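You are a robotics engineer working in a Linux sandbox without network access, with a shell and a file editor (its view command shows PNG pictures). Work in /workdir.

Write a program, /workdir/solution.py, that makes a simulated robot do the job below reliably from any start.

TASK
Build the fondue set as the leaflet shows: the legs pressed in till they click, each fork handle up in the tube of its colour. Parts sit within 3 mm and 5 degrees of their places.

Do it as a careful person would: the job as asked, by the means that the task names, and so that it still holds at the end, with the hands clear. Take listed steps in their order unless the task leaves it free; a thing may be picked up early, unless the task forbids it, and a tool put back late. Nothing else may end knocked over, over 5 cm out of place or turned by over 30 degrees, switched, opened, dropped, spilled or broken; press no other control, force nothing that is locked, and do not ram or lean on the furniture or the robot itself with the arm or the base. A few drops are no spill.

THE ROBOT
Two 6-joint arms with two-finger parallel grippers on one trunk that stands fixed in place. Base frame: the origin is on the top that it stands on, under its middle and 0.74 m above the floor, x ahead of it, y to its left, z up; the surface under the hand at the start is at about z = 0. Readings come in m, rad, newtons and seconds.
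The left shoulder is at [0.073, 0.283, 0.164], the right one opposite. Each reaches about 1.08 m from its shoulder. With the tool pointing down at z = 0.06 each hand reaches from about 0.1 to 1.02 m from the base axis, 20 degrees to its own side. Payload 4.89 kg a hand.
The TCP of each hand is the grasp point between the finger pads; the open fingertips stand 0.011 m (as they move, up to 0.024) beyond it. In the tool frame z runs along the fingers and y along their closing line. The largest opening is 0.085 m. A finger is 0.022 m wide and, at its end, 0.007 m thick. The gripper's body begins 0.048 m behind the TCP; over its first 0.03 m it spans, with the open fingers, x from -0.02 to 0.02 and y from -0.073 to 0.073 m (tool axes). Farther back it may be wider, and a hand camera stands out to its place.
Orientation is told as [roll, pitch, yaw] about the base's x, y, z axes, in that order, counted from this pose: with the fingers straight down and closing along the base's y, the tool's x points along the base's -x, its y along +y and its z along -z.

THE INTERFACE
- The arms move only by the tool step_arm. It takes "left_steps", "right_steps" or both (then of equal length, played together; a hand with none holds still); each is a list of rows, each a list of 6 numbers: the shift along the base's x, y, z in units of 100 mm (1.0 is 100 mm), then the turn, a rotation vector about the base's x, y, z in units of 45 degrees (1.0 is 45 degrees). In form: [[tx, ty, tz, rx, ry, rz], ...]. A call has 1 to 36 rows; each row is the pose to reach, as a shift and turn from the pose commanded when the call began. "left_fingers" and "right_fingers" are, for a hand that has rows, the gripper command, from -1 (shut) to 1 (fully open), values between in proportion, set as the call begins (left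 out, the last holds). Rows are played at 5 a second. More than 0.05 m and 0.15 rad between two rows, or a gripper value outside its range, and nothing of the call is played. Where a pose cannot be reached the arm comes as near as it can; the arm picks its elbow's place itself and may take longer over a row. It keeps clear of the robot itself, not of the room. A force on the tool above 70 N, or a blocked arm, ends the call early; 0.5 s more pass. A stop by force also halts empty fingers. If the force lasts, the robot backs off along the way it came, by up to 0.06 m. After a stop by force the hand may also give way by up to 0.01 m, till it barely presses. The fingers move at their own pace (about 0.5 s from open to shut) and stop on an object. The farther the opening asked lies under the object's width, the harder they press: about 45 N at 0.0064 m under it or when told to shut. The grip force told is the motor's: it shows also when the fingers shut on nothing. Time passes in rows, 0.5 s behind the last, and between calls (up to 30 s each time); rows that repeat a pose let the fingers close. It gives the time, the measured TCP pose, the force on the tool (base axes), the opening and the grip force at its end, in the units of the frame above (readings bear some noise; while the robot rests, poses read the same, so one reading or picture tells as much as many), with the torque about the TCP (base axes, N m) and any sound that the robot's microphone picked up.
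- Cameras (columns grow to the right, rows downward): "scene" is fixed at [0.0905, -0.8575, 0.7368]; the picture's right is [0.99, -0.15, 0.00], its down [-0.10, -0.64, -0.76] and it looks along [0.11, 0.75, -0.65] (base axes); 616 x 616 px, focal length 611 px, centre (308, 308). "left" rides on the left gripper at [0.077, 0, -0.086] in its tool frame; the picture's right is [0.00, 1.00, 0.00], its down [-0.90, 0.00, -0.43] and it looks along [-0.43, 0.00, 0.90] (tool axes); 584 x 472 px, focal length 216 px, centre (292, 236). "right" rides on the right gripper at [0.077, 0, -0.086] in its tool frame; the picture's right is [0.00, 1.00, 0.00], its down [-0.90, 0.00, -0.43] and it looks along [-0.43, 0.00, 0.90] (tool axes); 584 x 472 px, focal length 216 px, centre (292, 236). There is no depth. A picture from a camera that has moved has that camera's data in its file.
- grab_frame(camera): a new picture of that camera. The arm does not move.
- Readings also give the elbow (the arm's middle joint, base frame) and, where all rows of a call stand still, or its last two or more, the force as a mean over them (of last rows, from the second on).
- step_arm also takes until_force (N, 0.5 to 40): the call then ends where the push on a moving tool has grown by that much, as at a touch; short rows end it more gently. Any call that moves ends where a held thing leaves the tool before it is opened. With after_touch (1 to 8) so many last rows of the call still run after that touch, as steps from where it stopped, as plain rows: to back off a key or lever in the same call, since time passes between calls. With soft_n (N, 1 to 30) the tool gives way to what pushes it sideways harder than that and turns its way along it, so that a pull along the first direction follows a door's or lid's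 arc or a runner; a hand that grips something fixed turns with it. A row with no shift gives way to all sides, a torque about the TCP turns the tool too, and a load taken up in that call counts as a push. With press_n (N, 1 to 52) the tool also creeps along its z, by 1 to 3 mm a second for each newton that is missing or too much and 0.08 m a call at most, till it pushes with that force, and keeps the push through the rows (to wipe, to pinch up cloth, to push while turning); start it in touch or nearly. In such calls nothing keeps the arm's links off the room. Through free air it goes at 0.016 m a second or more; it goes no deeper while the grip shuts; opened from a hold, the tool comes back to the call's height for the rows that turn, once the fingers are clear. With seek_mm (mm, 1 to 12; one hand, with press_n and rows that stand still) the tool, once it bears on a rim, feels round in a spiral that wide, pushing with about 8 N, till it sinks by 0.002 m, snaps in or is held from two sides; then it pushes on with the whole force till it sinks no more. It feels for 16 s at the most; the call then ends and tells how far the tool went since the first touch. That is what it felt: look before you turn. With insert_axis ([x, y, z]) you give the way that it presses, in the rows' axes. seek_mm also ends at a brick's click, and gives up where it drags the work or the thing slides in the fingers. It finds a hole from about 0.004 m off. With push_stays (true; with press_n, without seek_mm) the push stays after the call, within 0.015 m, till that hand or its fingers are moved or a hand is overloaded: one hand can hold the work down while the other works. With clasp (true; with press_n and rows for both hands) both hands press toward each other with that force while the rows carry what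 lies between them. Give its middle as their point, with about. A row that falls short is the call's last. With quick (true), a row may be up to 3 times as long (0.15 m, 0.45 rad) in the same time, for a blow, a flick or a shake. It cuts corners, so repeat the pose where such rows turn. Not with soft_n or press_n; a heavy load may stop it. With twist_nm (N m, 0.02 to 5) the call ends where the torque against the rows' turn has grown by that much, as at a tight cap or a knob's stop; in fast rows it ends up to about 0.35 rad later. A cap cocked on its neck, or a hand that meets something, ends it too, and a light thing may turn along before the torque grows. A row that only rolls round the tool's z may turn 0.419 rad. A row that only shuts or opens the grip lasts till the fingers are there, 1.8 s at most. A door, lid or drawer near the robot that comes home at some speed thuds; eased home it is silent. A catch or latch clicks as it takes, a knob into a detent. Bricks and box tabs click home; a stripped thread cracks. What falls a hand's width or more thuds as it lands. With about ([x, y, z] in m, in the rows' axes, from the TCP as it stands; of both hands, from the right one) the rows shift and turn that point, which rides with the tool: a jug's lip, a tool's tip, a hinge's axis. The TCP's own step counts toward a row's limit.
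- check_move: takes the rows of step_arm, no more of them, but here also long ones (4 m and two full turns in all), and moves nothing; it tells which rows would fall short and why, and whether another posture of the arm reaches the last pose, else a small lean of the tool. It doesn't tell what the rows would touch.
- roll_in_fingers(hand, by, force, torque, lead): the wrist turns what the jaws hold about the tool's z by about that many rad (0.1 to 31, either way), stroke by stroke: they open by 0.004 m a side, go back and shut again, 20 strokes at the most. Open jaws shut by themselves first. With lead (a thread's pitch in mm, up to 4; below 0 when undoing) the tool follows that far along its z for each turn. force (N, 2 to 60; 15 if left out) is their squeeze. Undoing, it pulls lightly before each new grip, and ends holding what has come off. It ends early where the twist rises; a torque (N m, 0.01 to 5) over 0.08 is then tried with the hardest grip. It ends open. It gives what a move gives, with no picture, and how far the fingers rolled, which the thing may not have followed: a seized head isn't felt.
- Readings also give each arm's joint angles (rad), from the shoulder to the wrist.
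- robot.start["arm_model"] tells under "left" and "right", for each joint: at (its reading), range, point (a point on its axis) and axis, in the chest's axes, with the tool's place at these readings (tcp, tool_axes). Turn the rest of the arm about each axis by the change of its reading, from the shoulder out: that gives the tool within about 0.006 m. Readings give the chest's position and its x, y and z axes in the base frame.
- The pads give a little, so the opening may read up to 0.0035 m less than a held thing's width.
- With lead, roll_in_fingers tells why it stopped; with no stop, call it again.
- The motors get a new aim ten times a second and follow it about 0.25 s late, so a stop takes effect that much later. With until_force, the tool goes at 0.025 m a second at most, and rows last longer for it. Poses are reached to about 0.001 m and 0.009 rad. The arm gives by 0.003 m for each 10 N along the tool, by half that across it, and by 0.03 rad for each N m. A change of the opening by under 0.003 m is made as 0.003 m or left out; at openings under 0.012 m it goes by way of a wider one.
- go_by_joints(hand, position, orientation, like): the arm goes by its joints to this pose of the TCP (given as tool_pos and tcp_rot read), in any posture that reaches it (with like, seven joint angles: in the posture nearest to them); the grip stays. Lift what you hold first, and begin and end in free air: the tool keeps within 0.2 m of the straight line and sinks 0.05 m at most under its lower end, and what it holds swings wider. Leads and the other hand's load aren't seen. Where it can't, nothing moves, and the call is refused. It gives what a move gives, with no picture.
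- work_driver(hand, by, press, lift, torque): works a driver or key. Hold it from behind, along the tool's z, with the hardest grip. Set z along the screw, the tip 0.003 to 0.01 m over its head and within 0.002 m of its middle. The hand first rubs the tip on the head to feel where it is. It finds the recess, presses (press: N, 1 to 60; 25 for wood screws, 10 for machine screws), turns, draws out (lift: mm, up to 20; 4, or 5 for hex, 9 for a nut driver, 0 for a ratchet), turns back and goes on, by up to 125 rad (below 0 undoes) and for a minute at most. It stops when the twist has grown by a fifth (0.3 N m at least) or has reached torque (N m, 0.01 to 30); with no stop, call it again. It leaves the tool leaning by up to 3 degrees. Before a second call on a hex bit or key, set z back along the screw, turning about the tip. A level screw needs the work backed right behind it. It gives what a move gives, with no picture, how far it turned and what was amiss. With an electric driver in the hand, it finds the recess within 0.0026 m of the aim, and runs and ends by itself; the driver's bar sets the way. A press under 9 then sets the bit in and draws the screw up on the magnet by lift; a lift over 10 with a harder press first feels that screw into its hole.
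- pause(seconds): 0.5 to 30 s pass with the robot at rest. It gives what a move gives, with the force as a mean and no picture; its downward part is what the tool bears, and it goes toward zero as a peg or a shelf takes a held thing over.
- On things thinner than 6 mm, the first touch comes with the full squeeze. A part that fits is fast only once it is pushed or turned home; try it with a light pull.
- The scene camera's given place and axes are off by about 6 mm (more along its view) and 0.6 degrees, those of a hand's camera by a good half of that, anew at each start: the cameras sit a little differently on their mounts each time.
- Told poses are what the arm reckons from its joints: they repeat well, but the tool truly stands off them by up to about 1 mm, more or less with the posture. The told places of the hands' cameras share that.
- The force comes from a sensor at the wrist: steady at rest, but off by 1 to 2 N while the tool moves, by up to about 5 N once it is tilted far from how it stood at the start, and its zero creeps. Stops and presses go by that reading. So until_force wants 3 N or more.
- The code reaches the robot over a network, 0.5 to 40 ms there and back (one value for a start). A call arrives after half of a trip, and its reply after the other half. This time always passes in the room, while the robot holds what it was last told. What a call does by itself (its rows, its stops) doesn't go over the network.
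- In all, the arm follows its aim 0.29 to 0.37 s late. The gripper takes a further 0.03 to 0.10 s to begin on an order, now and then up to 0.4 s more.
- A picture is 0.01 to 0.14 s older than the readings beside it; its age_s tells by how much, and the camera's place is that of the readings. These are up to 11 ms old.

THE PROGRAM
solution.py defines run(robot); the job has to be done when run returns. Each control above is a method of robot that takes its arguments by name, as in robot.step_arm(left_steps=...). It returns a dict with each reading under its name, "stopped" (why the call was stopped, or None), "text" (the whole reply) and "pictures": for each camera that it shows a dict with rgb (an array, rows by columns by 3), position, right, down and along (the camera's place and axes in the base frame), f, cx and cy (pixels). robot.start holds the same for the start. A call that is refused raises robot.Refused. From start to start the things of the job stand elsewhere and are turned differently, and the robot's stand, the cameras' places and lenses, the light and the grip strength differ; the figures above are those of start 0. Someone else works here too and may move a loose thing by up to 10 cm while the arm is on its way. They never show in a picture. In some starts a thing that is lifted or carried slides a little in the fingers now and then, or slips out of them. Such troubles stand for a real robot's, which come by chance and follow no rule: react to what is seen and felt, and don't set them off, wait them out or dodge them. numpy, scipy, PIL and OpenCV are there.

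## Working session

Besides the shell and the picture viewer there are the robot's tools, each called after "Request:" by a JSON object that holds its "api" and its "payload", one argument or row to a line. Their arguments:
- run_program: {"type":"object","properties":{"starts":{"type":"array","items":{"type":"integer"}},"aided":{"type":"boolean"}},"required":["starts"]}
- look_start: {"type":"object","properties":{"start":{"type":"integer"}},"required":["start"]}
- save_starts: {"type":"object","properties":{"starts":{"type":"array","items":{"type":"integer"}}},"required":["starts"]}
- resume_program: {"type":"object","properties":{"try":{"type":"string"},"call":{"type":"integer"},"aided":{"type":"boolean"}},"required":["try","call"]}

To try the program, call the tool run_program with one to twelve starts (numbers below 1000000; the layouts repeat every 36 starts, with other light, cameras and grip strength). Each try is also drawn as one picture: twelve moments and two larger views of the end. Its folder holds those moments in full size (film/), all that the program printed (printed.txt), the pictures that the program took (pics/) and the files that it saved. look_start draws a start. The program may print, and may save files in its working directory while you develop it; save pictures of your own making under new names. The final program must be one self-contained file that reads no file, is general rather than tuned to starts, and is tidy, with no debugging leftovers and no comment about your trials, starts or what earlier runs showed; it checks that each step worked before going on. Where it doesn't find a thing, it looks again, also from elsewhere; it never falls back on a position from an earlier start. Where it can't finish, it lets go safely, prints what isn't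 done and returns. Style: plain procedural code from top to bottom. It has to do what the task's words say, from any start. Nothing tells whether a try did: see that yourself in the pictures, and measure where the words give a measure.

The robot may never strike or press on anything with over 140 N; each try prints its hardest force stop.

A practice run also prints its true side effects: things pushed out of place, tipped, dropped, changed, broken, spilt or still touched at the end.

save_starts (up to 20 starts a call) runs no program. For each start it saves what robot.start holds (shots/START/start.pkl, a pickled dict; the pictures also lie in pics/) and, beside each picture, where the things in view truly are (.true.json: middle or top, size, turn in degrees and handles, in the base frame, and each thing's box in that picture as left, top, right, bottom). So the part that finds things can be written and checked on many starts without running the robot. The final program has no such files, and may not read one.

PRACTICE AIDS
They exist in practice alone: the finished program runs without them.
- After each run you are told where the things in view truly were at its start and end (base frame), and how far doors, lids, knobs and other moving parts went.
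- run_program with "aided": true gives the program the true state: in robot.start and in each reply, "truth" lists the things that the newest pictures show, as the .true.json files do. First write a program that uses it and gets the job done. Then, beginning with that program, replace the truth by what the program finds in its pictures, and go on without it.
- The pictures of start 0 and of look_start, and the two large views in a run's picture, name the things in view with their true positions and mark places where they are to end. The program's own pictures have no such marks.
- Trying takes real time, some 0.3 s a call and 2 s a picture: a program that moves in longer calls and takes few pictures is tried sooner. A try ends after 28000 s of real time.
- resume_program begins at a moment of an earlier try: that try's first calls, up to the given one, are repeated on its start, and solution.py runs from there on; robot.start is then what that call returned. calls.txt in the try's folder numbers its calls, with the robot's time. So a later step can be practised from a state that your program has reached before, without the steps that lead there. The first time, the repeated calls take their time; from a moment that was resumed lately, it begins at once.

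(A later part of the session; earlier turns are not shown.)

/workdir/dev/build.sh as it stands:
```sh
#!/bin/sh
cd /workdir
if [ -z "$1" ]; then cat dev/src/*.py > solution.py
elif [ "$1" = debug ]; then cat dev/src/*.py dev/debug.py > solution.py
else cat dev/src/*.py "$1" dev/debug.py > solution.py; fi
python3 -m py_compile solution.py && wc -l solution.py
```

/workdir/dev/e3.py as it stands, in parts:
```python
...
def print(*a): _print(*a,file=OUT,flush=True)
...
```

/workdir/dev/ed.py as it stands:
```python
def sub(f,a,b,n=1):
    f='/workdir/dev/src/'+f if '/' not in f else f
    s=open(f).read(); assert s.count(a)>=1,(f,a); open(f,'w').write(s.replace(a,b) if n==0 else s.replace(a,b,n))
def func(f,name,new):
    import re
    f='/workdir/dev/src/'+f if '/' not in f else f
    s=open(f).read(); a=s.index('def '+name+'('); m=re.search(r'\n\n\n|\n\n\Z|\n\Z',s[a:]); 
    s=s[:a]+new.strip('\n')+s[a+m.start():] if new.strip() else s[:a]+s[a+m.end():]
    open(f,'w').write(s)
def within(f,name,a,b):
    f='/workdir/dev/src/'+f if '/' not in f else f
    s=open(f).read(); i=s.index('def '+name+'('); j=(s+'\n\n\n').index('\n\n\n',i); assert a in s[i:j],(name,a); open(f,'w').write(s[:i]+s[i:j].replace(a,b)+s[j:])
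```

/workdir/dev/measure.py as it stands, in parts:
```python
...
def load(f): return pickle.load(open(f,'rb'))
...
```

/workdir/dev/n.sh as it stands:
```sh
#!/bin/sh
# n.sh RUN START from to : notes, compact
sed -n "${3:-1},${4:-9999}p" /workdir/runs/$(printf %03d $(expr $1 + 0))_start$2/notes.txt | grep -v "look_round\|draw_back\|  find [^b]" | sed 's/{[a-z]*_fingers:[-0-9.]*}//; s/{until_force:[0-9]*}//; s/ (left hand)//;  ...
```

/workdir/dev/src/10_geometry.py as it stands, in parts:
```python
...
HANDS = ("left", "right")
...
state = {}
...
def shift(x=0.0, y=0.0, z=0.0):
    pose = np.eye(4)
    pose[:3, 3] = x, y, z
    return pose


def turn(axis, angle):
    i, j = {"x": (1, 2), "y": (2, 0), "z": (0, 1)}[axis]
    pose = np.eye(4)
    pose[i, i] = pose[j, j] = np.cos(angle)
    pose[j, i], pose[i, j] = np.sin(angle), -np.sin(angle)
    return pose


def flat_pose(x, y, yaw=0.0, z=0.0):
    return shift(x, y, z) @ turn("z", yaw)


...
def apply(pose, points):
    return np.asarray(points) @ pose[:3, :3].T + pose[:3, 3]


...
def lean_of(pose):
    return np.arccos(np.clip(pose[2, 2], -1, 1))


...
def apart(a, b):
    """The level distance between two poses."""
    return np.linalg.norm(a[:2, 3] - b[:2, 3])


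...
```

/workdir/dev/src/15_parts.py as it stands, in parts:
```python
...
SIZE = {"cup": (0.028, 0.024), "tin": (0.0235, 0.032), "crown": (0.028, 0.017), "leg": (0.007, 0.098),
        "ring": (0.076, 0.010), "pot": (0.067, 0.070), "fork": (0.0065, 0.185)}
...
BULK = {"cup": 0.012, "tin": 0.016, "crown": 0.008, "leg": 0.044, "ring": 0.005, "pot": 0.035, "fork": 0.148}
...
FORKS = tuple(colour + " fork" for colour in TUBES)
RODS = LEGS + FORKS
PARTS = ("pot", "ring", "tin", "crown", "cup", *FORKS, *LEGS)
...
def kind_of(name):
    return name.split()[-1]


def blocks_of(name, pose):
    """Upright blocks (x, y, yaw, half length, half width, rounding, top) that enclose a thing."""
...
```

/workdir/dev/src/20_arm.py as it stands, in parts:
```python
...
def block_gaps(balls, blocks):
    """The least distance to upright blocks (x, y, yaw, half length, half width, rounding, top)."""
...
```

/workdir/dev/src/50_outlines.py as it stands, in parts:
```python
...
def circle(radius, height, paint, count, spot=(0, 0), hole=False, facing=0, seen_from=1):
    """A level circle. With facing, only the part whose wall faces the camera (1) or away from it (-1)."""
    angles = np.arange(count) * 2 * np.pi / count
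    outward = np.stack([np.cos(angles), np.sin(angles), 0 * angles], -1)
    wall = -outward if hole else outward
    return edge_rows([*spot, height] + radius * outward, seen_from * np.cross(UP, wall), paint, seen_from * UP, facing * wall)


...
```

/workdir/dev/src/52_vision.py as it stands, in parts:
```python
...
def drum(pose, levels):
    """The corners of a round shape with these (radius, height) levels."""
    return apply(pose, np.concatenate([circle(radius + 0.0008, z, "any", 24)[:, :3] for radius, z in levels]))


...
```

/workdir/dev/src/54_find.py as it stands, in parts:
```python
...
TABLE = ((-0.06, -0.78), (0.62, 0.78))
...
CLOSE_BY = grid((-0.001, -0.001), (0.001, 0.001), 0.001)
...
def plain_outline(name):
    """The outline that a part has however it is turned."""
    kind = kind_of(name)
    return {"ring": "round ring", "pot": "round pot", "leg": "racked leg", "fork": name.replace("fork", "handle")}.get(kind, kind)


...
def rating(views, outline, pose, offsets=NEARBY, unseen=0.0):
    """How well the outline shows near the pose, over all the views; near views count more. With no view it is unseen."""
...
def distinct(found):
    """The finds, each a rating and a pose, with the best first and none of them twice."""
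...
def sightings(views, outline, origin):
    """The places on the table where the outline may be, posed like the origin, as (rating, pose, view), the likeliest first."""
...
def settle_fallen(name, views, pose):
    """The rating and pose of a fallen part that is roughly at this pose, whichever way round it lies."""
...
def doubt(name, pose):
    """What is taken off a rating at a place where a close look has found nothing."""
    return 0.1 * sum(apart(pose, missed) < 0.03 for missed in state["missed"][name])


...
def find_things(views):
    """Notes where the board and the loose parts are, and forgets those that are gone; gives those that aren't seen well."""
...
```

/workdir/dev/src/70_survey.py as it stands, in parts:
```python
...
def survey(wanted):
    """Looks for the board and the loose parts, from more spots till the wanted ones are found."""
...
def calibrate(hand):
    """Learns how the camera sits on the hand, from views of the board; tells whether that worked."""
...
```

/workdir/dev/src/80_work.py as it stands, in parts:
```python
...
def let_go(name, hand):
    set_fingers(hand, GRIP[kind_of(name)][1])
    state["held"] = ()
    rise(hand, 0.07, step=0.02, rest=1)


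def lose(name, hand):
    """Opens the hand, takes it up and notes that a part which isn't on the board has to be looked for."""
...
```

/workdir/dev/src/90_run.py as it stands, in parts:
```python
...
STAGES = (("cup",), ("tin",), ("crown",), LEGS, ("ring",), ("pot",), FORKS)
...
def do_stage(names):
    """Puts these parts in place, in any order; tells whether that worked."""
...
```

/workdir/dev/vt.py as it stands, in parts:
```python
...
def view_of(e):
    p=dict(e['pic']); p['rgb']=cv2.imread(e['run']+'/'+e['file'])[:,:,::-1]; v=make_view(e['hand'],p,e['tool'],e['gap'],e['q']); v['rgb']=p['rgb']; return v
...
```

Request:
{"api": "run_program", "payload": {
  "starts": [42,43],
  "aided": true
}}

```text
start 42: the program ran to its end; ended at 1014 s after 487 calls; force stops 0; side effects: none; picture: runs/020_start42/film.png
truly, at the start (base frame, m): basalt board middle [0.236, 0.027, 0.036], turned 101.0 degrees; burner cup middle [0.452, -0.064, 0.012], turned -113.0 degrees; fuel tin middle [0.363, -0.389, 0.016], turned 174.0 degrees; flame crown middle [0.253, -0.4, 0.009], turned -9.0 degrees; stand ring middle [0.437, 0.276, 0.005], turned -165.0 degrees; enamel caquelon middle [0.394, -0.234, 0.035], turned -180.0 degrees; green dipping fork middle [0.327, 0.478, 0.101], turned -106.0 degrees; blue dipping fork middle [0.38, 0.462, 0.101], turned -106.0 degrees; yellow dipping fork middle [0.433, 0.447, 0.101], turned -106.0 degrees; red dipping fork middle [0.486, 0.431, 0.101], turned -106.0 degrees; stand leg middle [0.214, 0.348, 0.057], turned 85.0 degrees; stand leg middle [0.209, 0.294, 0.057], turned 85.0 degrees; stand leg middle [0.204, 0.239, 0.057], turned 85.0 degrees; fork rack middle [0.406, 0.455, 0.016], turned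 -16.0 degrees; leaflet middle [0.656, 0.068, 0.133], turned -92.0 degrees; leg rack middle [0.209, 0.294, 0.016], turned -95.0 degrees
truly, at the end (base frame, m): basalt board middle [0.207, 0.024, 0.036], turned 103.0 degrees; burner cup middle [0.452, -0.064, 0.012], turned -113.0 degrees; fuel tin middle [0.363, -0.389, 0.016], turned 174.0 degrees; flame crown middle [0.253, -0.4, 0.009], turned -9.0 degrees; stand ring middle [0.437, 0.276, 0.005], turned -165.0 degrees; enamel caquelon middle [0.394, -0.234, 0.035], turned -180.0 degrees; green dipping fork middle [0.327, 0.478, 0.101], turned -106.0 degrees; blue dipping fork middle [0.38, 0.462, 0.101], turned -106.0 degrees; yellow dipping fork middle [0.433, 0.447, 0.101], turned -106.0 degrees; red dipping fork middle [0.486, 0.431, 0.101], turned -106.0 degrees; stand leg middle [0.143, 0.01, 0.065], turned -6.0 degrees; stand leg middle [0.225, 0.259, 0.07], turned 94.0 degrees; stand leg middle [0.252, -0.024, 0.065], turned 66.0 degrees; fork rack middle [0.406, 0.455, 0.016], turned -16.0 degrees; leg rack middle [0.214, 0.278, 0.016], turned -95.0 degrees
Not done, these parts are not in place: third leg, ring, pot, red fork, green fork, blue fork, yellow fork

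start 43: the program ran to its end; ended at 999 s after 506 calls; force stops 0; side effects: none; picture: runs/020_start43/film.png
truly, at the start (base frame, m): basalt board middle [0.351, -0.033, 0.036], turned 164.0 degrees; burner cup middle [0.206, -0.223, 0.012], turned -85.0 degrees; fuel tin middle [0.374, -0.449, 0.016], turned -70.0 degrees; flame crown middle [0.179, -0.306, 0.009], turned -179.0 degrees; stand ring middle [0.381, 0.237, 0.005], turned -93.0 degrees; enamel caquelon middle [0.42, -0.287, 0.035], turned 69.0 degrees; green dipping fork middle [0.23, 0.422, 0.101], turned -107.0 degrees; blue dipping fork middle [0.282, 0.406, 0.101], turned -107.0 degrees; yellow dipping fork middle [0.335, 0.389, 0.101], turned -107.0 degrees; red dipping fork middle [0.387, 0.373, 0.101], turned -107.0 degrees; stand leg middle [0.225, 0.245, 0.057], turned 67.0 degrees; stand leg middle [0.203, 0.194, 0.057], turned 67.0 degrees; stand leg middle [0.182, 0.144, 0.057], turned 67.0 degrees; leaflet middle [0.646, -0.044, 0.133], turned -90.0 degrees; fork rack middle [0.309, 0.398, 0.016], turned -17.0 degrees; leg rack middle [0.203, 0.194, 0.016], turned -113.0 degrees
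truly, at the end (base frame, m): basalt board middle [0.351, -0.033, 0.036], turned 164.0 degrees; burner cup middle [0.206, -0.223, 0.012], turned -85.0 degrees; fuel tin middle [0.374, -0.449, 0.016], turned -70.0 degrees; flame crown middle [0.179, -0.306, 0.009], turned -179.0 degrees; stand ring middle [0.351, -0.032, 0.109], turned -76.0 degrees; enamel caquelon middle [0.35, -0.031, 0.137], turned 167.0 degrees; green dipping fork middle [0.432, -0.131, 0.109], turned -50.0 degrees; blue dipping fork middle [0.267, 0.063, 0.109], turned 79.0 degrees; yellow dipping fork middle [0.231, -0.077, 0.109], turned 85.0 degrees; red dipping fork middle [0.472, 0.003, 0.109], turned 115.0 degrees; stand leg middle [0.333, -0.096, 0.065], turned 107.0 degrees; stand leg middle [0.305, 0.015, 0.065], turned 79.0 degrees; stand leg middle [0.415, -0.017, 0.065], turned 138.0 degrees; leg rack middle [0.203, 0.194, 0.016], turned -113.0 degrees
The fondue set is built.
```

```bash
cd /workdir; python3 dev/s.py 20; grep -n "fallen\|inspected\|DROPPED\|stopover" runs/020_start4?/notes.txt | cut -c15-240 | head -40
```

```text
42 n=487 t=1014.1 cpu 91.09 S@1 r|sec:r DROPc@55 FAIL@42 S@62 r i0.65|sec:l|fir:r DROPl@142 FAIL@131 S@149 r i0.70|thi:r none@217 FAIL@216 S@220 r i0.67|thi:l STOP@264 DROPl@268 SLIP@271 FAIL@256|thi:r none@279 FAIL@278 S@282 r i0.63|thi:l err20.4,-102.4@314 err20.3,-102.2@317 STOP@321 FAIL@313 err20.5,-103.7@330 err20.4,-103.6@333 STOP@337 FAIL@329|thi:r err20.1,-103.0@348 err20.3,-103.0@351 STOP@355 FAIL@347 err20.0,-103.4@364 err19.9,-103.3@367 STOP@371 FAIL@363|thi:l err19.6,-103.0@383 err19.7,-102.9@386 STOP@390 FAIL@382|thi:r err20.0,-102.9@403 err20.0,-102.9@406 STOP@410 FAIL@402|thi:l err18.6,-103.3@420 err18.5,-103.1@423 STOP@427 FAIL@419 err19.2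,-103.8@436 err19.1,-103.9@439 STOP@443 FAIL@435|thi:r err19.1,-103.5@455 err19.1,-103.5@458 STOP@462 FAIL@454 err18.3,-103.3@471 err18.4,-103.4@474 STOP@478 FAIL@470|thi:l err18.7,-103.4@489 err18.7,-103.4@492 STOP@496 FAIL@488|thi:r err19.4,-103.4@507 err19.3,-103.4@510 STOP@514 FAIL@506|thi:l err17.4,-104.1@526 err17.4,-104.2@529 STOP@533 FAIL@525|thi:r err17.8,-103.8@544 err17.5,-103.8@547 STOP@551 FAIL@543|thi:l err17.1,-103.8@562 err17.0,-103.8@565 STOP@569 FAIL@561|thi:r err17.1,-104.1@582 err17.1,-104.1@585 STOP@589 FAIL@581 err17.1,-103.8@597 err17.1,-103.4@600 STOP@604 FAIL@596 
    FINAL cup 260.3/0 tin 441.5/0 cro 426.5/0 rin 341.2/0 caq 318.6/0/y77 gre 596.2/0 blu 343.6/0 yel 464.5/0 red 526.8/0 parts are not in place: third leg, ring, pot, red fork, green fork, blue fork, yellow fork
43 n=506 t=999.0 cpu 102.4 S@1 r|sec:r DROPc@55 FAIL@42 S@62 r i0.84|sec:l SLIP@101 FAIL@92 S@106 r i0.83|thi:r DROPc@184 FAIL@171 S@191 r i0.89|thi:l|fir:l DROPl@270 FAIL@259 S@277 r i0.74|rin:l|pot:r|red:l DROPl@409 FAIL@398 S@416 r i0.77|red:l46|gre:l12 DROPl@483 FAIL@472 S@490 r err5.1,0.1@510 err5.7,-0.5@513 slid7@522|blu:l DROPl@549 FAIL@538 S@556 r|yel:l DROPl@614 FAIL@603 S@621 r 
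    FINAL cup 239.0/0 tin 416.6/0 cro 322.7/0 rin 1.0/0 caq 2.2/0/y3 gre 0.2/0 blu 3.6/2 yel 3.8/3 red 4.3/3 The fondue set is built.
42/notes.txt:55:DROPPED second leg carry <279.4 -23.2 158.4 y-138.6 l179.9>
42/notes.txt:86:  fallen second leg [[0.6658 <277.0 -21.5 10.7 y0.0 l1.7>] [0.6585 <209.5 294.0 9.1 y-0.0 l1.0>] [0.6172 <211.2 349.3 6.0 y-0.0 l1.5>]] ERR -1.4 0.2 -6.3 tilt 0 (10.5s)
42/notes.txt:91:  inspected second leg [0.6599 <279.5 -22.9 17.5 y-0.0 l0.7>] ERR 0.0 -0.2 0.5 tilt 0
42/notes.txt:142:DROPPED first leg lift <209.2 294.6 160.7 y-120.1 l179.9>
42/notes.txt:173:  fallen first leg [[0.6438 <211.3 350.1 6.4 y0.0 l1.6>] [0.5317 <184.8 -98.7 -16.6 y-0.0 l5.3>] [0.3897 <208.4 291.8 36.2 y-105.1 l116.2>]] ERR -1.5 0.6 -1.6 tilt 0 (10.3s)
42/notes.txt:177:  inspected first leg [0.7099 <210.2 346.5 8.4 y0.0 l2.5>] ERR -1.9 -1.5 0.4 tilt 0
42/notes.txt:243:  fallen third leg [[0.6581 <168.2 7.6 15.9 y-0.2 l7.6>] [0.6534 <276.0 -19.3 16.5 y0.0 l3.1>] [0.4618 <303.1 141.6 -18.2 y0.1 l11.6>]] ERR -0.6 -0.3 -0.5 tilt 0 (11.2s)
42/notes.txt:249:  inspected third leg [0.6797 <171.0 14.1 16.3 y-0.1 l0.5>] ERR -0.0 -0.4 0.3 tilt 0
42/notes.txt:268:DROPPED third leg lift <170.8 13.7 99.0 y119.9 l179.8>
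42/notes.txt:303:  fallen third leg [[0.5699 <166.6 -92.3 -16.7 y0.1 l4.0>] [0.5493 <255.7 -26.2 13.2 y-0.0 l3.2>] [0.5369 <317.5 -56.0 -17.0 y-0.1 l6.1>]] ERR 19.3 -101.3 -32.9 tilt 0 (9.4s)
42/notes.txt:310:  inspected third leg [0.6335 <168.9 -95.6 -15.4 y0.0 l0.8>] ERR 20.1 -102.3 -31.4 tilt 0
43/notes.txt:55:DROPPED second leg carry <414.4 -16.9 158.6 y-151.2 l179.6>
43/notes.txt:85:  fallen second leg [[0.8531 <395.4 5.5 16.3 y-0.0 l0.1>] [0.8175 <204.1 193.4 9.2 y0.0 l0.5>] [0.4198 <205.4 106.4 33.9 y-110.2 l93.6>]] ERR 0.3 -0.5 0.3 tilt 0 (8.7s)
43/notes.txt:89:  inspected second leg [0.8449 <394.8 5.1 16.6 y0.0 l0.1>] ERR -0.1 -1.0 0.6 tilt 0
43/notes.txt:129:  fallen second leg [[0.8632 <395.6 5.1 16.6 y-0.0 l0.1>] [0.8229 <203.3 194.1 9.4 y0.0 l0.3>] [0.7667 <225.2 245.3 8.2 y0.0 l0.4>]] ERR 0.5 0.0 0.6 tilt 0 (11.1s)
43/notes.txt:133:  inspected second leg [0.8385 <395.1 4.7 16.7 y0.0 l0.1>] ERR 0.1 -0.4 0.7 tilt 0
43/notes.txt:184:DROPPED third leg carry <119.4 17.4 160.1 y-119.9 l179.7>
43/notes.txt:215:  fallen third leg [[0.8757 <151.6 85.7 0.1 y0.0 l0.0>] [0.7646 <411.4 -14.7 16.2 y0.0 l3.4>] [0.748 <224.6 245.2 9.1 y0.0 l0.6>]] ERR 0.6 -1.3 0.1 tilt 0 (10.2s)
43/notes.txt:221:  inspected third leg [0.8918 <150.6 86.6 0.8 y-0.0 l0.1>] ERR -0.3 -0.4 0.8 tilt 0
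43/notes.txt:270:DROPPED first leg lift <225.5 244.2 159.9 y-165.1 l179.9>
43/notes.txt:298:  fallen first leg [[0.8051 <225.0 244.0 8.4 y0.0 l0.4>] [0.7661 <307.0 19.5 16.9 y-0.0 l3.6>] [0.6786 <415.7 -11.4 17.2 y0.0 l3.6>]] ERR 0.1 -0.8 0.4 tilt 0 (9.5s)
43/notes.txt:302:  inspected first leg [0.7476 <225.5 244.5 8.8 y0.0 l0.2>] ERR 0.3 -0.5 0.8 tilt 0
43/notes.txt:409:DROPPED red fork lift <387.5 371.9 252.5 y-164.9 l179.8>
43/notes.txt:434:  fallen red fork [[0.711 <392.8 389.1 36.0 y-113.7 l99.1>] [0.1832 <427.5 105.3 15.4 y0.0 l2.6>] [0.1749 <423.1 486.9 16.1 y0.0 l2.4>]] ERR -0.7 0.2 0.5 tilt 99 (10.8s)
43/notes.txt:438:  inspected red fork [0.7735 <393.9 388.2 36.7 y-113.6 l99.3>] ERR -0.2 -0.5 0.9 tilt 99
43/notes.txt:483:DROPPED green fork lift <230.7 421.4 251.6 y-45.0 l167.9>
43/notes.txt:549:DROPPED blue fork lift <284.1 407.1 252.2 y-149.9 l179.8>
43/notes.txt:614:DROPPED yellow fork lift <337.3 389.7 251.6 y-165.1 l179.7>
```

```bash
cd /workdir; W=150 sh dev/n.sh 20 43 92 104; echo; W=150 sh dev/n.sh 20 43 439 470; echo;  W=150 sh dev/n.sh 20 43 509 530; python3 - <<'E'
import pickle
L=pickle.load(open('/workdir/runs/020_start42/log.pkl','rb'))
for i,e in enumerate(L[28:46],28): print(i,e['tag'][:12],e['hand'][0],[(t['centre'],t['tilt']) for t in e['truth'] if t['name']=='stand leg' and abs(t['centre'][1]-.28)<.05] if i%3==0 else '')
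E
```

```text
>>> install [second leg left <0.0 0.0 82.2 y150.0 l180.0> None]
locate second leg v25 score 0.76 <395.0 5.3 16.6 y0.0 l0.0> ERR -0.0 -0.7 0.6
#72 grip:1353 l t=172.6 p=[0.3954 0.0053 0.1592] F=[-0.7 0.3 -0.4] g=0.0339  
#73 grip:1354 l t=176.4 p=[0.3954 0.0053 0.0989] F=[-0.2 -0.1 -0.3] g=0.0339  
locate second leg v26 score 0.86 <394.9 4.9 16.6 y-0.0 l0.0> ERR -0.1 -1.1 0.6
#75 grip:1363 l t=178.3 p=[0.3954 0.0053 0.099] F=[0.1 -0.2 0.2] g=0.0137  
#77 grip:1374 l t=179.7 p=[0.3954 0.0053 0.099] F=[-0.1 -0.3 0.2] g=0.0137  
grip [second leg left <0.0 0.0 82.2 y150.0 l180.0> v25] -> <0.3 -0.0 82.4 y150.1 l180.0>  
#78 lift_out:1381 l t=182.1 p=[0.395 0.0053 0.1286] F=[-0.4 0.2 -1.1] g=0.0137  
#79 lift_out:1385 l t=183.4 p=[0.3952 0.0053 0.1688] F=[-0.2 -0.4 -0.7] g=0.0  ['stopped in row 4: the held thing left the tool; the commanded pose is
#80 let_go:1319 l t=185.2 p=[0.3952 0.0053 0.1688] F=[-0.2 -0.3 -0.8] g=0.0339  
#81 rise:1315 l t=186.9 p=[0.3952 0.005 0.2385] F=[0.1 -0.5 -0.7] g=0.0339  
lift_out [second leg left] -> None  

<<< survey  -> None  (13.1s)
#333 attempt:1543 l t=693.5 p=[0.4261 0.5211 0.2401] F=[0.4 -0.5 -2.9] g=0.085  
#334 attempt:1543 l t=697.6 p=[0.4392 0.5348 0.1022] F=[0.2 -0.4 -2.4] g=0.085  
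>>> install [red fork left <-20.0 0.0 151.9 y180.0 l134.0> None]
locate red fork v102 score 0.85 <393.5 388.6 36.9 y-113.6 l99.3> ERR -0.5 -0.2 1.0 tilt 99
#336 grip:1353 l t=698.7 p=[0.4392 0.5349 0.0918] F=[0.6 0.4 -2.7] g=0.0222  
#337 grip:1354 l t=702.2 p=[0.4391 0.5352 0.0328] F=[0.2 -0.6 -3.1] g=0.0222  
locate red fork v103 score 0.76 <392.9 388.7 37.2 y-113.6 l99.3> ERR -0.6 -0.2 1.3 tilt 99
#339 grip:1363 l t=704.1 p=[0.4391 0.5352 0.0329] F=[0.4 -0.7 -3.1] g=0.0129  
#341 grip:1374 l t=705.5 p=[0.4391 0.5352 0.0328] F=[0.5 -0.5 -3.0] g=0.0129  
grip [red fork left <-20.0 0.0 151.9 y180.0 l134.0> v102] -> <95.3 -0.0 120.5 y178.5 l134.0>  
#342 lift_out:1381 l t=707.9 p=[0.4388 0.5348 0.0625] F=[0.3 -0.2 -3.3] g=0.0129  
#343 lift_out:1385 l t=709.4 p=[0.4389 0.5347 0.103] F=[1.5 -0.4 -3.0] g=0.0129  
lift_out [red fork left] -> True  
#344 carry:1400 l t=713.8 p=[0.5275 0.29 0.3327] F=[0.4 -0.8 -1.3] g=0.0129  
#345 carry:1400 l t=717.9 p=[0.4616 0.0265 0.2431] F=[0.8 -2.0 -2.4] g=0.0129  
held_pose red fork v105 score 0.60 -> 0.60  <471.1 7.9 90.9 y-61.1 l0.2> ERR -0.9 1.2 -0.6
board v105 True score 0.29 share 0.24 ERR -0.3 0.2 -0.3 yaw -0.0
#347 put:1438 l t=719.6 p=[0.4617 0.0259 0.2286] F=[1.4 -0.6 -1.1] g=0.0129  
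held_pose red fork v106 score 0.63 -> 0.63  <471.2 7.3 76.4 y-61.1 l0.2> ERR -0.8 0.6 -0.1
board v106 True score 0.27 share 0.24 ERR -0.5 0.2 -0.3 yaw -0.0
#349 put:1438 l t=721.0 p=[0.4617 0.0259 0.2286] F=[1.0 -0.5 -1.2] g=0.0129  
#350 lower:1408 l t=727.9 p=[0.4615 0.026 0.1675] F=[1.6 -2.0 -0.4] g=0.0129  ['stopped in row 32
lower [red fork left <461.7 25.6 168.3 y117.9 l134.0>] -> True  
put [red fork left <95.3 -0.0 120.5 y178.5 l134.0>] -> True  
#351 let_go:1319 l t=729.8 p=[0.4615 0.026 0.1675] F=[1.3 -1.8 -1.3] g=0.0425  
#352 rise:1315 l t=731.5 p=[0.4617 0.0256 0.2377] F=[0.3 -1.3 -2.3] g=0.0425  
board v107 True score 0.23 share 0.22 ERR -0.3 -0.0 -0.3 yaw 0.0
locate red fork v107 score 0.77 <471.5 7.3 16.0 y164.0 l3.0> ERR -0.4 -0.5 -0.6 tilt 3
check_place [red fork v107] -> True  
<<< install  -> True  (1.1s)
#354 attempt:1543 l t=736.9 p=[0.4146 0.2904 0.2519] F=[0.1 -1.3 -0.7] g=0.085  

>>> install [green fork left <0.0 0.0 173.7 y165.0 l168.0> None]
locate green fork v117 score 0.64 <239.6 421.2 8.1 y-0.0 l2.0> ERR 5.1 0.1 0.6 tilt 5
#386 grip:1353 l t=791.0 p=[0.24 0.4216 0.2417] F=[-0.2 0.5 -0.3] g=0.0421  
#387 grip:1354 l t=794.5 p=[0.2402 0.4217 0.1821] F=[-0.5 0.3 -0.5] g=0.0421  
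locate green fork v118 score 0.62 <241.4 420.3 8.1 y-0.0 l2.0> ERR 5.7 -0.5 0.6 tilt 5
#389 grip:1363 l t=796.6 p=[0.2402 0.4216 0.1823] F=[-0.9 -0.3 0.7] g=0.0129  
#391 grip:1374 l t=798.1 p=[0.2402 0.4216 0.1823] F=[-0.8 -0.6 0.6] g=0.0129  
grip [green fork left <0.0 0.0 173.7 y165.0 l168.0> v117] -> <-37.7 0.0 170.1 y164.7 l167.6>  
#392 lift_out:1381 l t=800.5 p=[0.2411 0.422 0.2121] F=[-0.5 0.7 -1.6] g=0.0129  
#393 lift_out:1385 l t=802.0 p=[0.2413 0.4216 0.2524] F=[-0.6 0.8 -1.5] g=0.0129  
lift_out [green fork left] -> True  
#395 carry:1400 l t=805.5 p=[0.472 0.1701 0.4152] F=[0.0 0.8 -0.8] g=0.0129  
#396 carry:1400 l t=808.9 p=[0.4316 -0.1316 0.2648] F=[-0.1 0.1 -1.3] g=0.0129  
held_pose green fork v121 score 0.09 -> 0.56 SLID [-6.927 -3.782 2.498] <425.0 -135.2 93.1 y44.0 l1.1> ERR 0.6 0.7 4.6 tilt 3
board v121 True score 0.30 share 0.28 ERR -0.2 0.2 -0.3 yaw 0.0
#398 put:1438 l t=810.8 p=[0.4352 -0.1289 0.2484] F=[-0.7 0.2 -1.0] g=0.0129  
held_pose green fork v122 score 0.48 -> 0.48  <431.4 -131.5 76.6 y43.9 l0.2> ERR 0.5 0.8 4.1 tilt 3
board v122 True score 0.33 share 0.31 ERR -0.3 0.3 -0.3 yaw 0.0
#400 put:1438 l t=812.1 p=[0.4351 -0.1291 0.2472] F=[0.3 0.5 -0.5] g=0.0129  
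#401 lower:1408 l t=818.6 p=[0.4355 -0.1288 0.1923] F=[0.0 0.0 0.3] g=0.0129  ['stopped in row 30
lower [green fork left <435.4 -128.8 187.8 y-151.0 l168.8>] -> True  
put [green fork left <-37.7 0.0 170.1 y164.7 l167.6>] -> True  
28 put:1434 sec l 
29 put:1434 sec l 
30 install:1489 r [([0.209, 0.294, 0.057], 0)]
31 grip:1357 fi r 
32 grip:1366 fi r 
33 look_round:1 l [([0.22, 0.295, 0.072], 15)]
34 look_round:1 l 
35 look_round:1 l 
36 look_round:1 r [([0.22, 0.295, 0.072], 15)]
37 look_round:1 r 
38 look_round:1 r 
39 look_round:1 l [([0.22, 0.295, 0.072], 15)]
40 look_round:1 l 
41 look_round:1 l 
42 install:1489 r [([0.22, 0.295, 0.072], 15)]
43 grip:1357 fi r 
44 grip:1366 fi r 
45 put:1434 fir r [([0.225, 0.259, 0.07], 30)]
```

```bash
cd /workdir; cat > /tmp/a.py <<'E'
exec(open('/workdir/dev/ed.py').read())
F='54_find.py'
within(F,'sightings','def sightings(views, outline, origin):','def sightings(views, outline, origin, area=TABLE):')
within(F,'sightings','*TABLE, 0.004','*area, 0.004')
func(F,'find_fallen','''
def is_possible(name, pose):
    """Whether a fallen part can be there: it isn't sunk in the table, and it isn't a tube or another rod."""
    where, kind = state["where"], kind_of(name)
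    others = [block for rod in RODS if rod in where and rod != name for block in blocks_of(rod, where[rod])]
    foot, bulk, top = apply(pose, [[0, 0, 0], [0, 0, BULK[kind]], [0, 0, SIZE[kind][1]]])
    room = block_gaps(np.array([[*bulk, 0]]), blocks_of("board", where["board"]) + others)
    return min(foot[2], top[2]) > -0.012 and (name not in RODS or room > 0.003)


def find_fallen(name, views):
    """Where a part that has slipped from the hand may be, even aslant on other things, as (rating, pose), the likeliest first."""
    kind, slip = kind_of(name), state["slipped"][kind_of(name)]
    nearby = (-0.14, -0.14), (0.14, 0.14)
    if name in RODS:
        outline = (name if name in FORKS else kind) + " bar"
        searches = [(flat_pose(0, 0, yaw, 0.014) @ turn("y", np.pi / 2) @ shift(z=-BULK[kind]), TABLE) for yaw in np.radians(np.arange(0, 180, 10))]
        searches += [(flat_pose(*slip[:2, 3], yaw, 0.016) @ turn("y", lean), nearby)
                     for lean, count in ((0, 1), (0.25, 6), (0.5, 12), (0.8, 16), (1.15, 20)) for yaw in np.arange(count) * 2 * np.pi / count]
    else:
        outline, searches = plain_outline(name), [(shift(z=height), TABLE) for height in np.arange(0.0, 0.12, 0.02)]

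    def merit(score, pose):
        return score - doubt(name, pose) - 0.4 * max(apart(pose, slip) - 0.3, 0), pose

    found = [merit(score, pose) for origin, area in searches for score, pose, _ in sightings(views, outline, origin, area)]
    options = []
    for _, pose in sorted(found, key=lambda sighting: -sighting[0]):
        if len(options) < 30 and is_possible(name, pose):
            options.append(merit(*settle_fallen(name, views, pose)))
    return distinct(options)
''')
within(F,'settle_fallen','return rating(views, outline, pose, CLOSE_BY), pose','return rating(views, outline, pose, CLOSE_BY) * is_possible(name, pose), pose')
within('52_vision.py','part_shape','''    return drum(pose, ([(0.003, 0.0), (radius, 0.115)] if name in FORKS else [(radius, 0.0)]) + [(radius, height)])''','''    levels = [(0.003, 0.0), (radius, 0.115)] if name in FORKS else [(radius, 0.0)]
    return apply(pose, np.concatenate([circle(r + 0.0008, z, "any", 24)[:, :3] for r, z in levels + [(radius, height)]]))''')
func('52_vision.py','drum','')
within('60_grasp.py','view_costs','''    pose, costs = state["where"][name], np.zeros(len(tools))
''','''    pose, costs = state["where"][name], 8 * abs(tools[:, 2, 1])
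''')
within('80_work.py','lift_out','''        return let_go(name, hand)
''','''        if name not in state["fallen"]:
            return let_go(name, hand)
        state["missed"][name].append(state["where"][name])
        return lose(name, hand)
''')
E
python3 /tmp/a.py; cat > /tmp/a.py <<'E'
exec(open('/workdir/dev/vt.py').read())
for run,idx,n in (('020_start42',range(33,39),'first leg'),('020_start42',range(47,53),'third leg'),('017_start38',range(64,70),'green fork')):
    L=load('/workdir/runs/'+run); 
    i0=[i for i in range(idx[0],len(L)) if L[i]['tag'].startswith('look_round')][0]; idx=range(i0,i0+6)
    e=L[idx[0]]; state.update({k:e[k] for k in('mount','where','aboard')}); state.update(fallen=set(),slipped={kind_of(n):L[32 if 'leg' in n else 63]['tool']},missed={n:[] for n in PARTS})
    if run=='020_start42' and n=='third leg': state['where'].pop(n,None)
    V=[view_of(L[i]) for i in idx]; t0=time.time()
    print(find_things(V)); F=find_fallen(n,V); print([(round(s,2),apply(P,[0,0,SIZE[kind_of(n)][1]/2])*1000,round(np.degrees(lean_of(P)))) for s,P in F[:4]],time.time()-t0)
    print([(t['centre'],t['tilt']) for t in L[i0]['truth'] if t['name'].endswith(kind_of(n))])
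E
OPENBLAS_NUM_THREADS=1 python3 /tmp/a.py
```

```text
['first leg']
[(np.float64(0.84), array([219.46, 295.77,  72.17]), 13), (np.float64(0.51), array([214.54, 342.8 ,  55.64]), 11), (np.float64(0.44), array([463.66, 640.7 ,  19.58]), 89), (np.float64(0.41), array([114.33, 358.71,  64.17]), 28)] 13.924444437026978
[([0.214, 0.349, 0.057], 0), ([0.22, 0.295, 0.072], 15), ([0.279, -0.023, 0.065], 0)]
['third leg']
[(np.float64(0.79), array([224.82, 258.34,  70.16]), 30), (np.float64(0.47), array([381.22, 644.44,  19.24]), 106), (np.float64(0.46), array([459.58, 632.54,  23.92]), 91), (np.float64(0.44), array([204.81, 203.81,  71.67]), 24)] 14.265368223190308
[([0.171, 0.014, 0.065], 0), ([0.225, 0.259, 0.07], 30), ([0.279, -0.023, 0.065], 0)]
['green fork']
[(np.float64(0.57), array([423.03, 339.91,   2.61]), 86), (np.float64(0.4), array([414.27, 230.14,  16.07]), 102), (np.float64(0.28), array([428.04, 369.03,   2.24]), 86), (np.float64(0.21), array([418.12, 267.23,   4.64]), 85)] 12.16790771484375
[([0.423, 0.339, 0.007], 90), ([0.387, 0.601, 0.101], 0), ([0.441, 0.588, 0.101], 0), ([0.494, 0.575, 0.101], 0)]
```

```bash
cd /workdir; cat > dev/e13.py <<'E'
SEED=2; DROP_KINDS=('cup','tin','crown','ring','pot'); STAGES=STAGES[:-1]
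def build():
    survey(PARTS)
    for hand in HANDS: calibrate(hand)
    all(do_stage(names) for names in STAGES)
E
cat dev/drop.py >> dev/e13.py; sh dev/build.sh dev/e13.py
```

```text
1729 solution.py
```

Request:
{"api": "run_program", "payload": {
  "starts": [44,45,46,47],
  "aided": true
}}

```text
start 44: the program ran to its end; ended at 790 s after 274 calls; force stops 0; side effects: none; picture: runs/021_start44/film.png
truly, at the start (base frame, m): basalt board middle [0.349, 0.103, 0.036], turned 180.0 degrees; burner cup middle [0.131, -0.031, 0.012], turned 106.0 degrees; fuel tin middle [0.315, -0.276, 0.016], turned -79.0 degrees; stand ring middle [0.342, 0.331, 0.005], turned -75.0 degrees; enamel caquelon middle [0.39, -0.108, 0.035], turned 156.0 degrees; blue dipping fork middle [0.39, 0.493, 0.101], turned -82.0 degrees; yellow dipping fork middle [0.444, 0.5, 0.101], turned -82.0 degrees; red dipping fork middle [0.499, 0.507, 0.101], turned -82.0 degrees; stand leg middle [0.118, 0.27, 0.057], turned 118.0 degrees; stand leg middle [0.142, 0.22, 0.057], turned 116.0 degrees; stand leg middle [0.166, 0.17, 0.057], turned 116.0 degrees; leaflet middle [0.644, 0.089, 0.133], turned -86.0 degrees
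truly, at the end (base frame, m): basalt board middle [0.349, 0.103, 0.036], turned 180.0 degrees; burner cup middle [0.35, 0.103, 0.028], turned 157.0 degrees; fuel tin middle [0.367, -0.087, 0.039], turned -68.0 degrees; flame crown middle [0.056, -0.271, 0.009], turned -39.0 degrees; stand ring middle [0.342, 0.331, 0.005], turned -75.0 degrees; enamel caquelon middle [0.39, -0.108, 0.035], turned 156.0 degrees; green dipping fork middle [0.335, 0.485, 0.101], turned -82.0 degrees; stand leg middle [0.118, 0.27, 0.057], turned 118.0 degrees; stand leg middle [0.142, 0.22, 0.057], turned 116.0 degrees; stand leg middle [0.166, 0.17, 0.057], turned 116.0 degrees; leg rack middle [0.142, 0.22, 0.016], turned -64.0 degrees; fork rack middle [0.417, 0.496, 0.016], turned 8.0 degrees; leaflet middle [0.644, 0.089, 0.133], turned -86.0 degrees
Not done, these parts are not in place: tin, crown, first leg, second leg, third leg, ring, pot

start 45: the program ran to its end; ended at 708 s after 358 calls; force stops 0; side effects: none; picture: runs/021_start45/film.png
truly, at the start (base frame, m): basalt board middle [0.213, -0.118, 0.036], turned 167.0 degrees; burner cup middle [0.436, -0.15, 0.012], turned -32.0 degrees; fuel tin middle [0.188, -0.337, 0.016], turned -49.0 degrees; flame crown middle [0.257, -0.451, 0.009], turned 20.0 degrees; stand ring middle [0.378, 0.158, 0.005], turned 121.0 degrees; enamel caquelon middle [0.455, -0.416, 0.035], turned 172.0 degrees; green dipping fork middle [0.322, 0.362, 0.101], turned -104.0 degrees; blue dipping fork middle [0.376, 0.349, 0.101], turned -104.0 degrees; yellow dipping fork middle [0.429, 0.335, 0.101], turned -104.0 degrees; red dipping fork middle [0.483, 0.322, 0.101], turned -104.0 degrees; stand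 leg middle [0.173, 0.182, 0.057], turned 110.0 degrees; stand leg middle [0.191, 0.13, 0.057], turned 110.0 degrees; stand leg middle [0.21, 0.078, 0.057], turned 110.0 degrees; leaflet middle [0.647, -0.003, 0.133], turned -88.0 degrees; fork rack middle [0.402, 0.342, 0.016], turned -14.0 degrees
truly, at the end (base frame, m): basalt board middle [0.213, -0.118, 0.036], turned 167.0 degrees; stand ring middle [0.212, -0.118, 0.109], turned 47.0 degrees; enamel caquelon middle [0.213, -0.118, 0.137], turned 170.0 degrees; red dipping fork middle [0.483, 0.322, 0.101], turned -104.0 degrees; leg rack middle [0.192, 0.13, 0.016], turned -70.0 degrees
The fondue set is built.

start 46: the program ran to its end; ended at 784 s after 420 calls; force stops 0; side effects: none; picture: runs/021_start46/film.png
truly, at the start (base frame, m): basalt board middle [0.392, 0.065, 0.036], turned -108.0 degrees; burner cup middle [0.12, 0.017, 0.012], turned 91.0 degrees; fuel tin middle [0.234, -0.186, 0.016], turned 64.0 degrees; flame crown middle [0.237, -0.302, 0.009], turned -142.0 degrees; stand ring middle [0.413, 0.323, 0.005], turned 77.0 degrees; enamel caquelon middle [0.421, -0.195, 0.035], turned -99.0 degrees; green dipping fork middle [0.181, 0.505, 0.101], turned -92.0 degrees; blue dipping fork middle [0.236, 0.502, 0.101], turned -92.0 degrees; yellow dipping fork middle [0.291, 0.5, 0.101], turned -92.0 degrees; red dipping fork middle [0.346, 0.498, 0.101], turned -92.0 degrees; stand leg middle [0.156, 0.311, 0.057], turned 121.0 degrees; stand leg middle [0.185, 0.264, 0.057], turned 121.0 degrees; stand leg middle [0.213, 0.216, 0.057], turned 121.0 degrees; leg rack middle [0.185, 0.264, 0.016], turned -59.0 degrees; fork rack middle [0.264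, 0.501, 0.016], turned -2.0 degrees; leaflet middle [0.652, 0.106, 0.133], turned -91.0 degrees
truly, at the end (base frame, m): basalt board middle [0.392, 0.065, 0.036], turned -108.0 degrees; burner cup middle [0.392, 0.065, 0.028], turned -44.0 degrees; flame crown middle [0.392, 0.065, 0.049], turned 173.0 degrees; stand ring middle [0.392, 0.066, 0.109], turned 12.0 degrees; enamel caquelon middle [0.392, 0.065, 0.137], turned -108.0 degrees; green dipping fork middle [0.181, 0.505, 0.101], turned -92.0 degrees; blue dipping fork middle [0.236, 0.502, 0.101], turned -92.0 degrees; yellow dipping fork middle [0.291, 0.5, 0.101], turned -92.0 degrees; red dipping fork middle [0.346, 0.498, 0.101], turned -92.0 degrees; stand leg middle [0.343, 0.021, 0.065], turned 58.0 degrees; stand leg middle [0.378, 0.13, 0.065], turned 101.0 degrees; leg rack middle [0.185, 0.264, 0.016], turned -59.0 degrees
The fondue set is built.

start 47: the program ran to its end; ended at 713 s after 242 calls; force stops 0; side effects: none; picture: runs/021_start47/film.png
truly, at the start (base frame, m): basalt board middle [0.234, -0.059, 0.036], turned -11.0 degrees; fuel tin middle [0.457, -0.06, 0.016], turned -8.0 degrees; flame crown middle [0.148, -0.285, 0.009], turned -118.0 degrees; stand ring middle [0.326, 0.2, 0.005], turned 133.0 degrees; enamel caquelon middle [0.313, -0.347, 0.035], turned 0.0 degrees; green dipping fork middle [0.343, 0.363, 0.101], turned -52.0 degrees; blue dipping fork middle [0.386, 0.397, 0.101], turned -52.0 degrees; yellow dipping fork middle [0.429, 0.432, 0.101], turned -52.0 degrees; red dipping fork middle [0.472, 0.466, 0.101], turned -52.0 degrees; stand leg middle [0.142, 0.212, 0.057], turned 81.0 degrees; stand leg middle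 [0.134, 0.157, 0.057], turned 81.0 degrees; stand leg middle [0.126, 0.103, 0.057], turned 81.0 degrees; leaflet middle [0.646, -0.054, 0.133], turned -94.0 degrees; fork rack middle [0.408, 0.415, 0.016], turned 38.0 degrees
truly, at the end (base frame, m): basalt board middle [0.234, -0.059, 0.036], turned -11.0 degrees; burner cup middle [0.234, -0.059, 0.028], turned 23.0 degrees; fuel tin middle [0.35, -0.067, 0.032], turned -130.0 degrees; flame crown middle [0.148, -0.285, 0.009], turned -118.0 degrees; stand ring middle [0.326, 0.2, 0.005], turned 133.0 degrees; enamel caquelon middle [0.313, -0.347, 0.035], turned 0.0 degrees; green dipping fork middle [0.343, 0.363, 0.101], turned -52.0 degrees; blue dipping fork middle [0.386, 0.397, 0.101], turned -52.0 degrees; yellow dipping fork middle [0.429, 0.432, 0.101], turned -52.0 degrees; red dipping fork middle [0.472, 0.466, 0.101], turned -52.0 degrees; stand leg middle [0.142, 0.212, 0.057], turned 81.0 degrees; stand leg middle [0.134, 0.157, 0.057], turned 81.0 degrees; stand leg middle [0.126, 0.103, 0.057], turned 81.0 degrees; fork rack middle [0.408, 0.415, 0.016], turned 38.0 degrees
Not done, these parts are not in place: tin, crown, first leg, second leg, third leg, ring, pot
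```

```bash
cd /workdir; python3 dev/s.py 21 | cut -c1-1200; grep -n "inspected\|DROPPED\|stopover" runs/021_start4?/notes.txt | cut -c15-140 | head -50
```

```text
44 n=274 t=789.9 cpu 332.2 S@1 r|cup:r none@42 FAIL@38 S@47 r|cup:l DROPc@85 FAIL@73 S@92 r i0.64|cup:r|tin:r DROPc@162 FAIL@150 S@169 r i0.29 r r r S@257 r r r r S@341 r r r r 
    FINAL cup 1.0/0 tin 190.9/90 rin 228.1/0 caq 214.9/0/y-24 gre 469.3/0 blu 349.9/0 yel 509.9/0 red 335.0/0 cro 475.1/0 one, these parts are not in place: tin, crown, first leg, second leg, third leg, ring, pot
45 n=358 t=707.8 cpu 58.13 S@1 r|cup:r thud DROPc@54 FAIL@42 S@61 r|cup:l|tin:l|cro:r12 DROPl@158 FAIL@148 S@165 r|sec:r|thi:r|fir:r|rin:l|pot:r DROPc@359 FAIL@347 S@366 r i0.42|pot:l none@395 FAIL@394 S@398 r err-2.0,-9.1@420 FAIL@419|pot:r err5.3,-0.2@428 FAIL@427 err6.2,-0.6@434 err6.4,-0.3@437 err6.0,-1.0@439 seek@452 FAIL@433|pot:l 
    FINAL cup 1.4/0 tin 1.0/0 cro 1.0/0 rin 1.0/0 caq 0.0/0/y3 gre 574.2/0 blu 448.7/0 yel 601.2/0 red 421.6/0 The fondue set is built.
46 n=420 t=784.3 cpu 75.27 S@1 r|cup:l DROPl@50 FAIL@40 S@57 r|cup:r|tin:r DROPc@123 FAIL@111 S@130 r|tin:l|cro:l STOP@187 FAIL@184 DROPl@204 FAIL@194 S@211 r|fir:r|thi:r|sec:r|rin:l DROPc@379 FAIL@367 S@386 r none@409 FAIL@405 S@414 r none@437 FAIL@433 S@442 r none@462 FAIL@461 S@465 r i0.70|rin:r slid6@503 slid2@506|pot:r DROPl@529 FAIL@519 S@536 r|pot:l 
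    FINAL cup 0.0/0 tin 1.0/0 cro 0.0/0 rin 1.0/0 caq 0.0/0/y0 gre 478.1/0 blu 517.6/0 yel 573.7/0 red 311.0/0 The fondue set is built.
47 n=242 t=712.7 cpu 295.5 S@1 r|cup:r12 thud DROPc@51 FAIL@39 S@58 r|tin:r DROPc@124 FAIL@112 S@131 r r r r S@215 r r r r S@299 r r r r 
    FINAL tin 116.3/180 cro 241.8/0 rin 274.9/0 caq 298.6/0/y11 gre 386.1/0 blu 550.3/0 yel 447.2/0 red 676.2/0 cup 0.0/0 one, these parts are not in place: tin, crown, first leg, second leg, third leg, ring, pot
44/notes.txt:85:DROPPED cup carry <348.8 103.6 122.3 y149.5 l179.8>
44/notes.txt:119:  inspected cup [0.647 <312.9 58.0 19.8 y-0.5 l10.2>] ERR -0.5 -0.6 -0.4 tilt 9
44/notes.txt:162:DROPPED tin carry <378.5 16.0 174.7 y-143.8 l179.8>
44/notes.txt:195:  inspected tin [0.2906 <350.4 -91.7 40.9 y-75.2 l92.6>] ERR -1.7 1.2 1.2 tilt 90
45/notes.txt:54:DROPPED cup carry <332.4 -120.2 122.1 y-157.1 l179.6>
45/notes.txt:158:DROPPED crown lift <257.1 -452.0 64.5 y180.0 l168.2>
45/notes.txt:359:DROPPED pot carry <292.9 -212.9 206.9 y-177.5 l179.5>
45/notes.txt:386:  inspected pot [0.4287 <346.7 -206.9 27.6 y-9.1 l35.7>] ERR -7.0 4.7 14.0 yaw -9.1 tilt 9
46/notes.txt:50:DROPPED cup lift <120.5 17.3 71.3 y15.0 l179.9>
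46/notes.txt:123:DROPPED tin carry <353.4 -31.3 134.4 y-141.7 l179.8>
46/notes.txt:204:DROPPED crown lift <235.9 -302.6 63.0 y29.9 l179.8>
46/notes.txt:379:DROPPED ring carry <423.7 280.7 169.4 y-178.0 l179.8>
46/notes.txt:486:  inspected ring [0.7088 <426.1 261.6 7.8 y57.0 l6.2>] ERR 0.3 0.1 -0.2 yaw 0.0 tilt 6
46/notes.txt:529:DROPPED pot lift <291.7 -161.6 109.3 y-144.4 l179.6>
47/notes.txt:51:DROPPED cup carry <297.4 -413.7 164.0 y-169.0 l168.5>
47/notes.txt:124:DROPPED tin carry <233.9 -58.6 134.7 y-131.4 l179.8>
```

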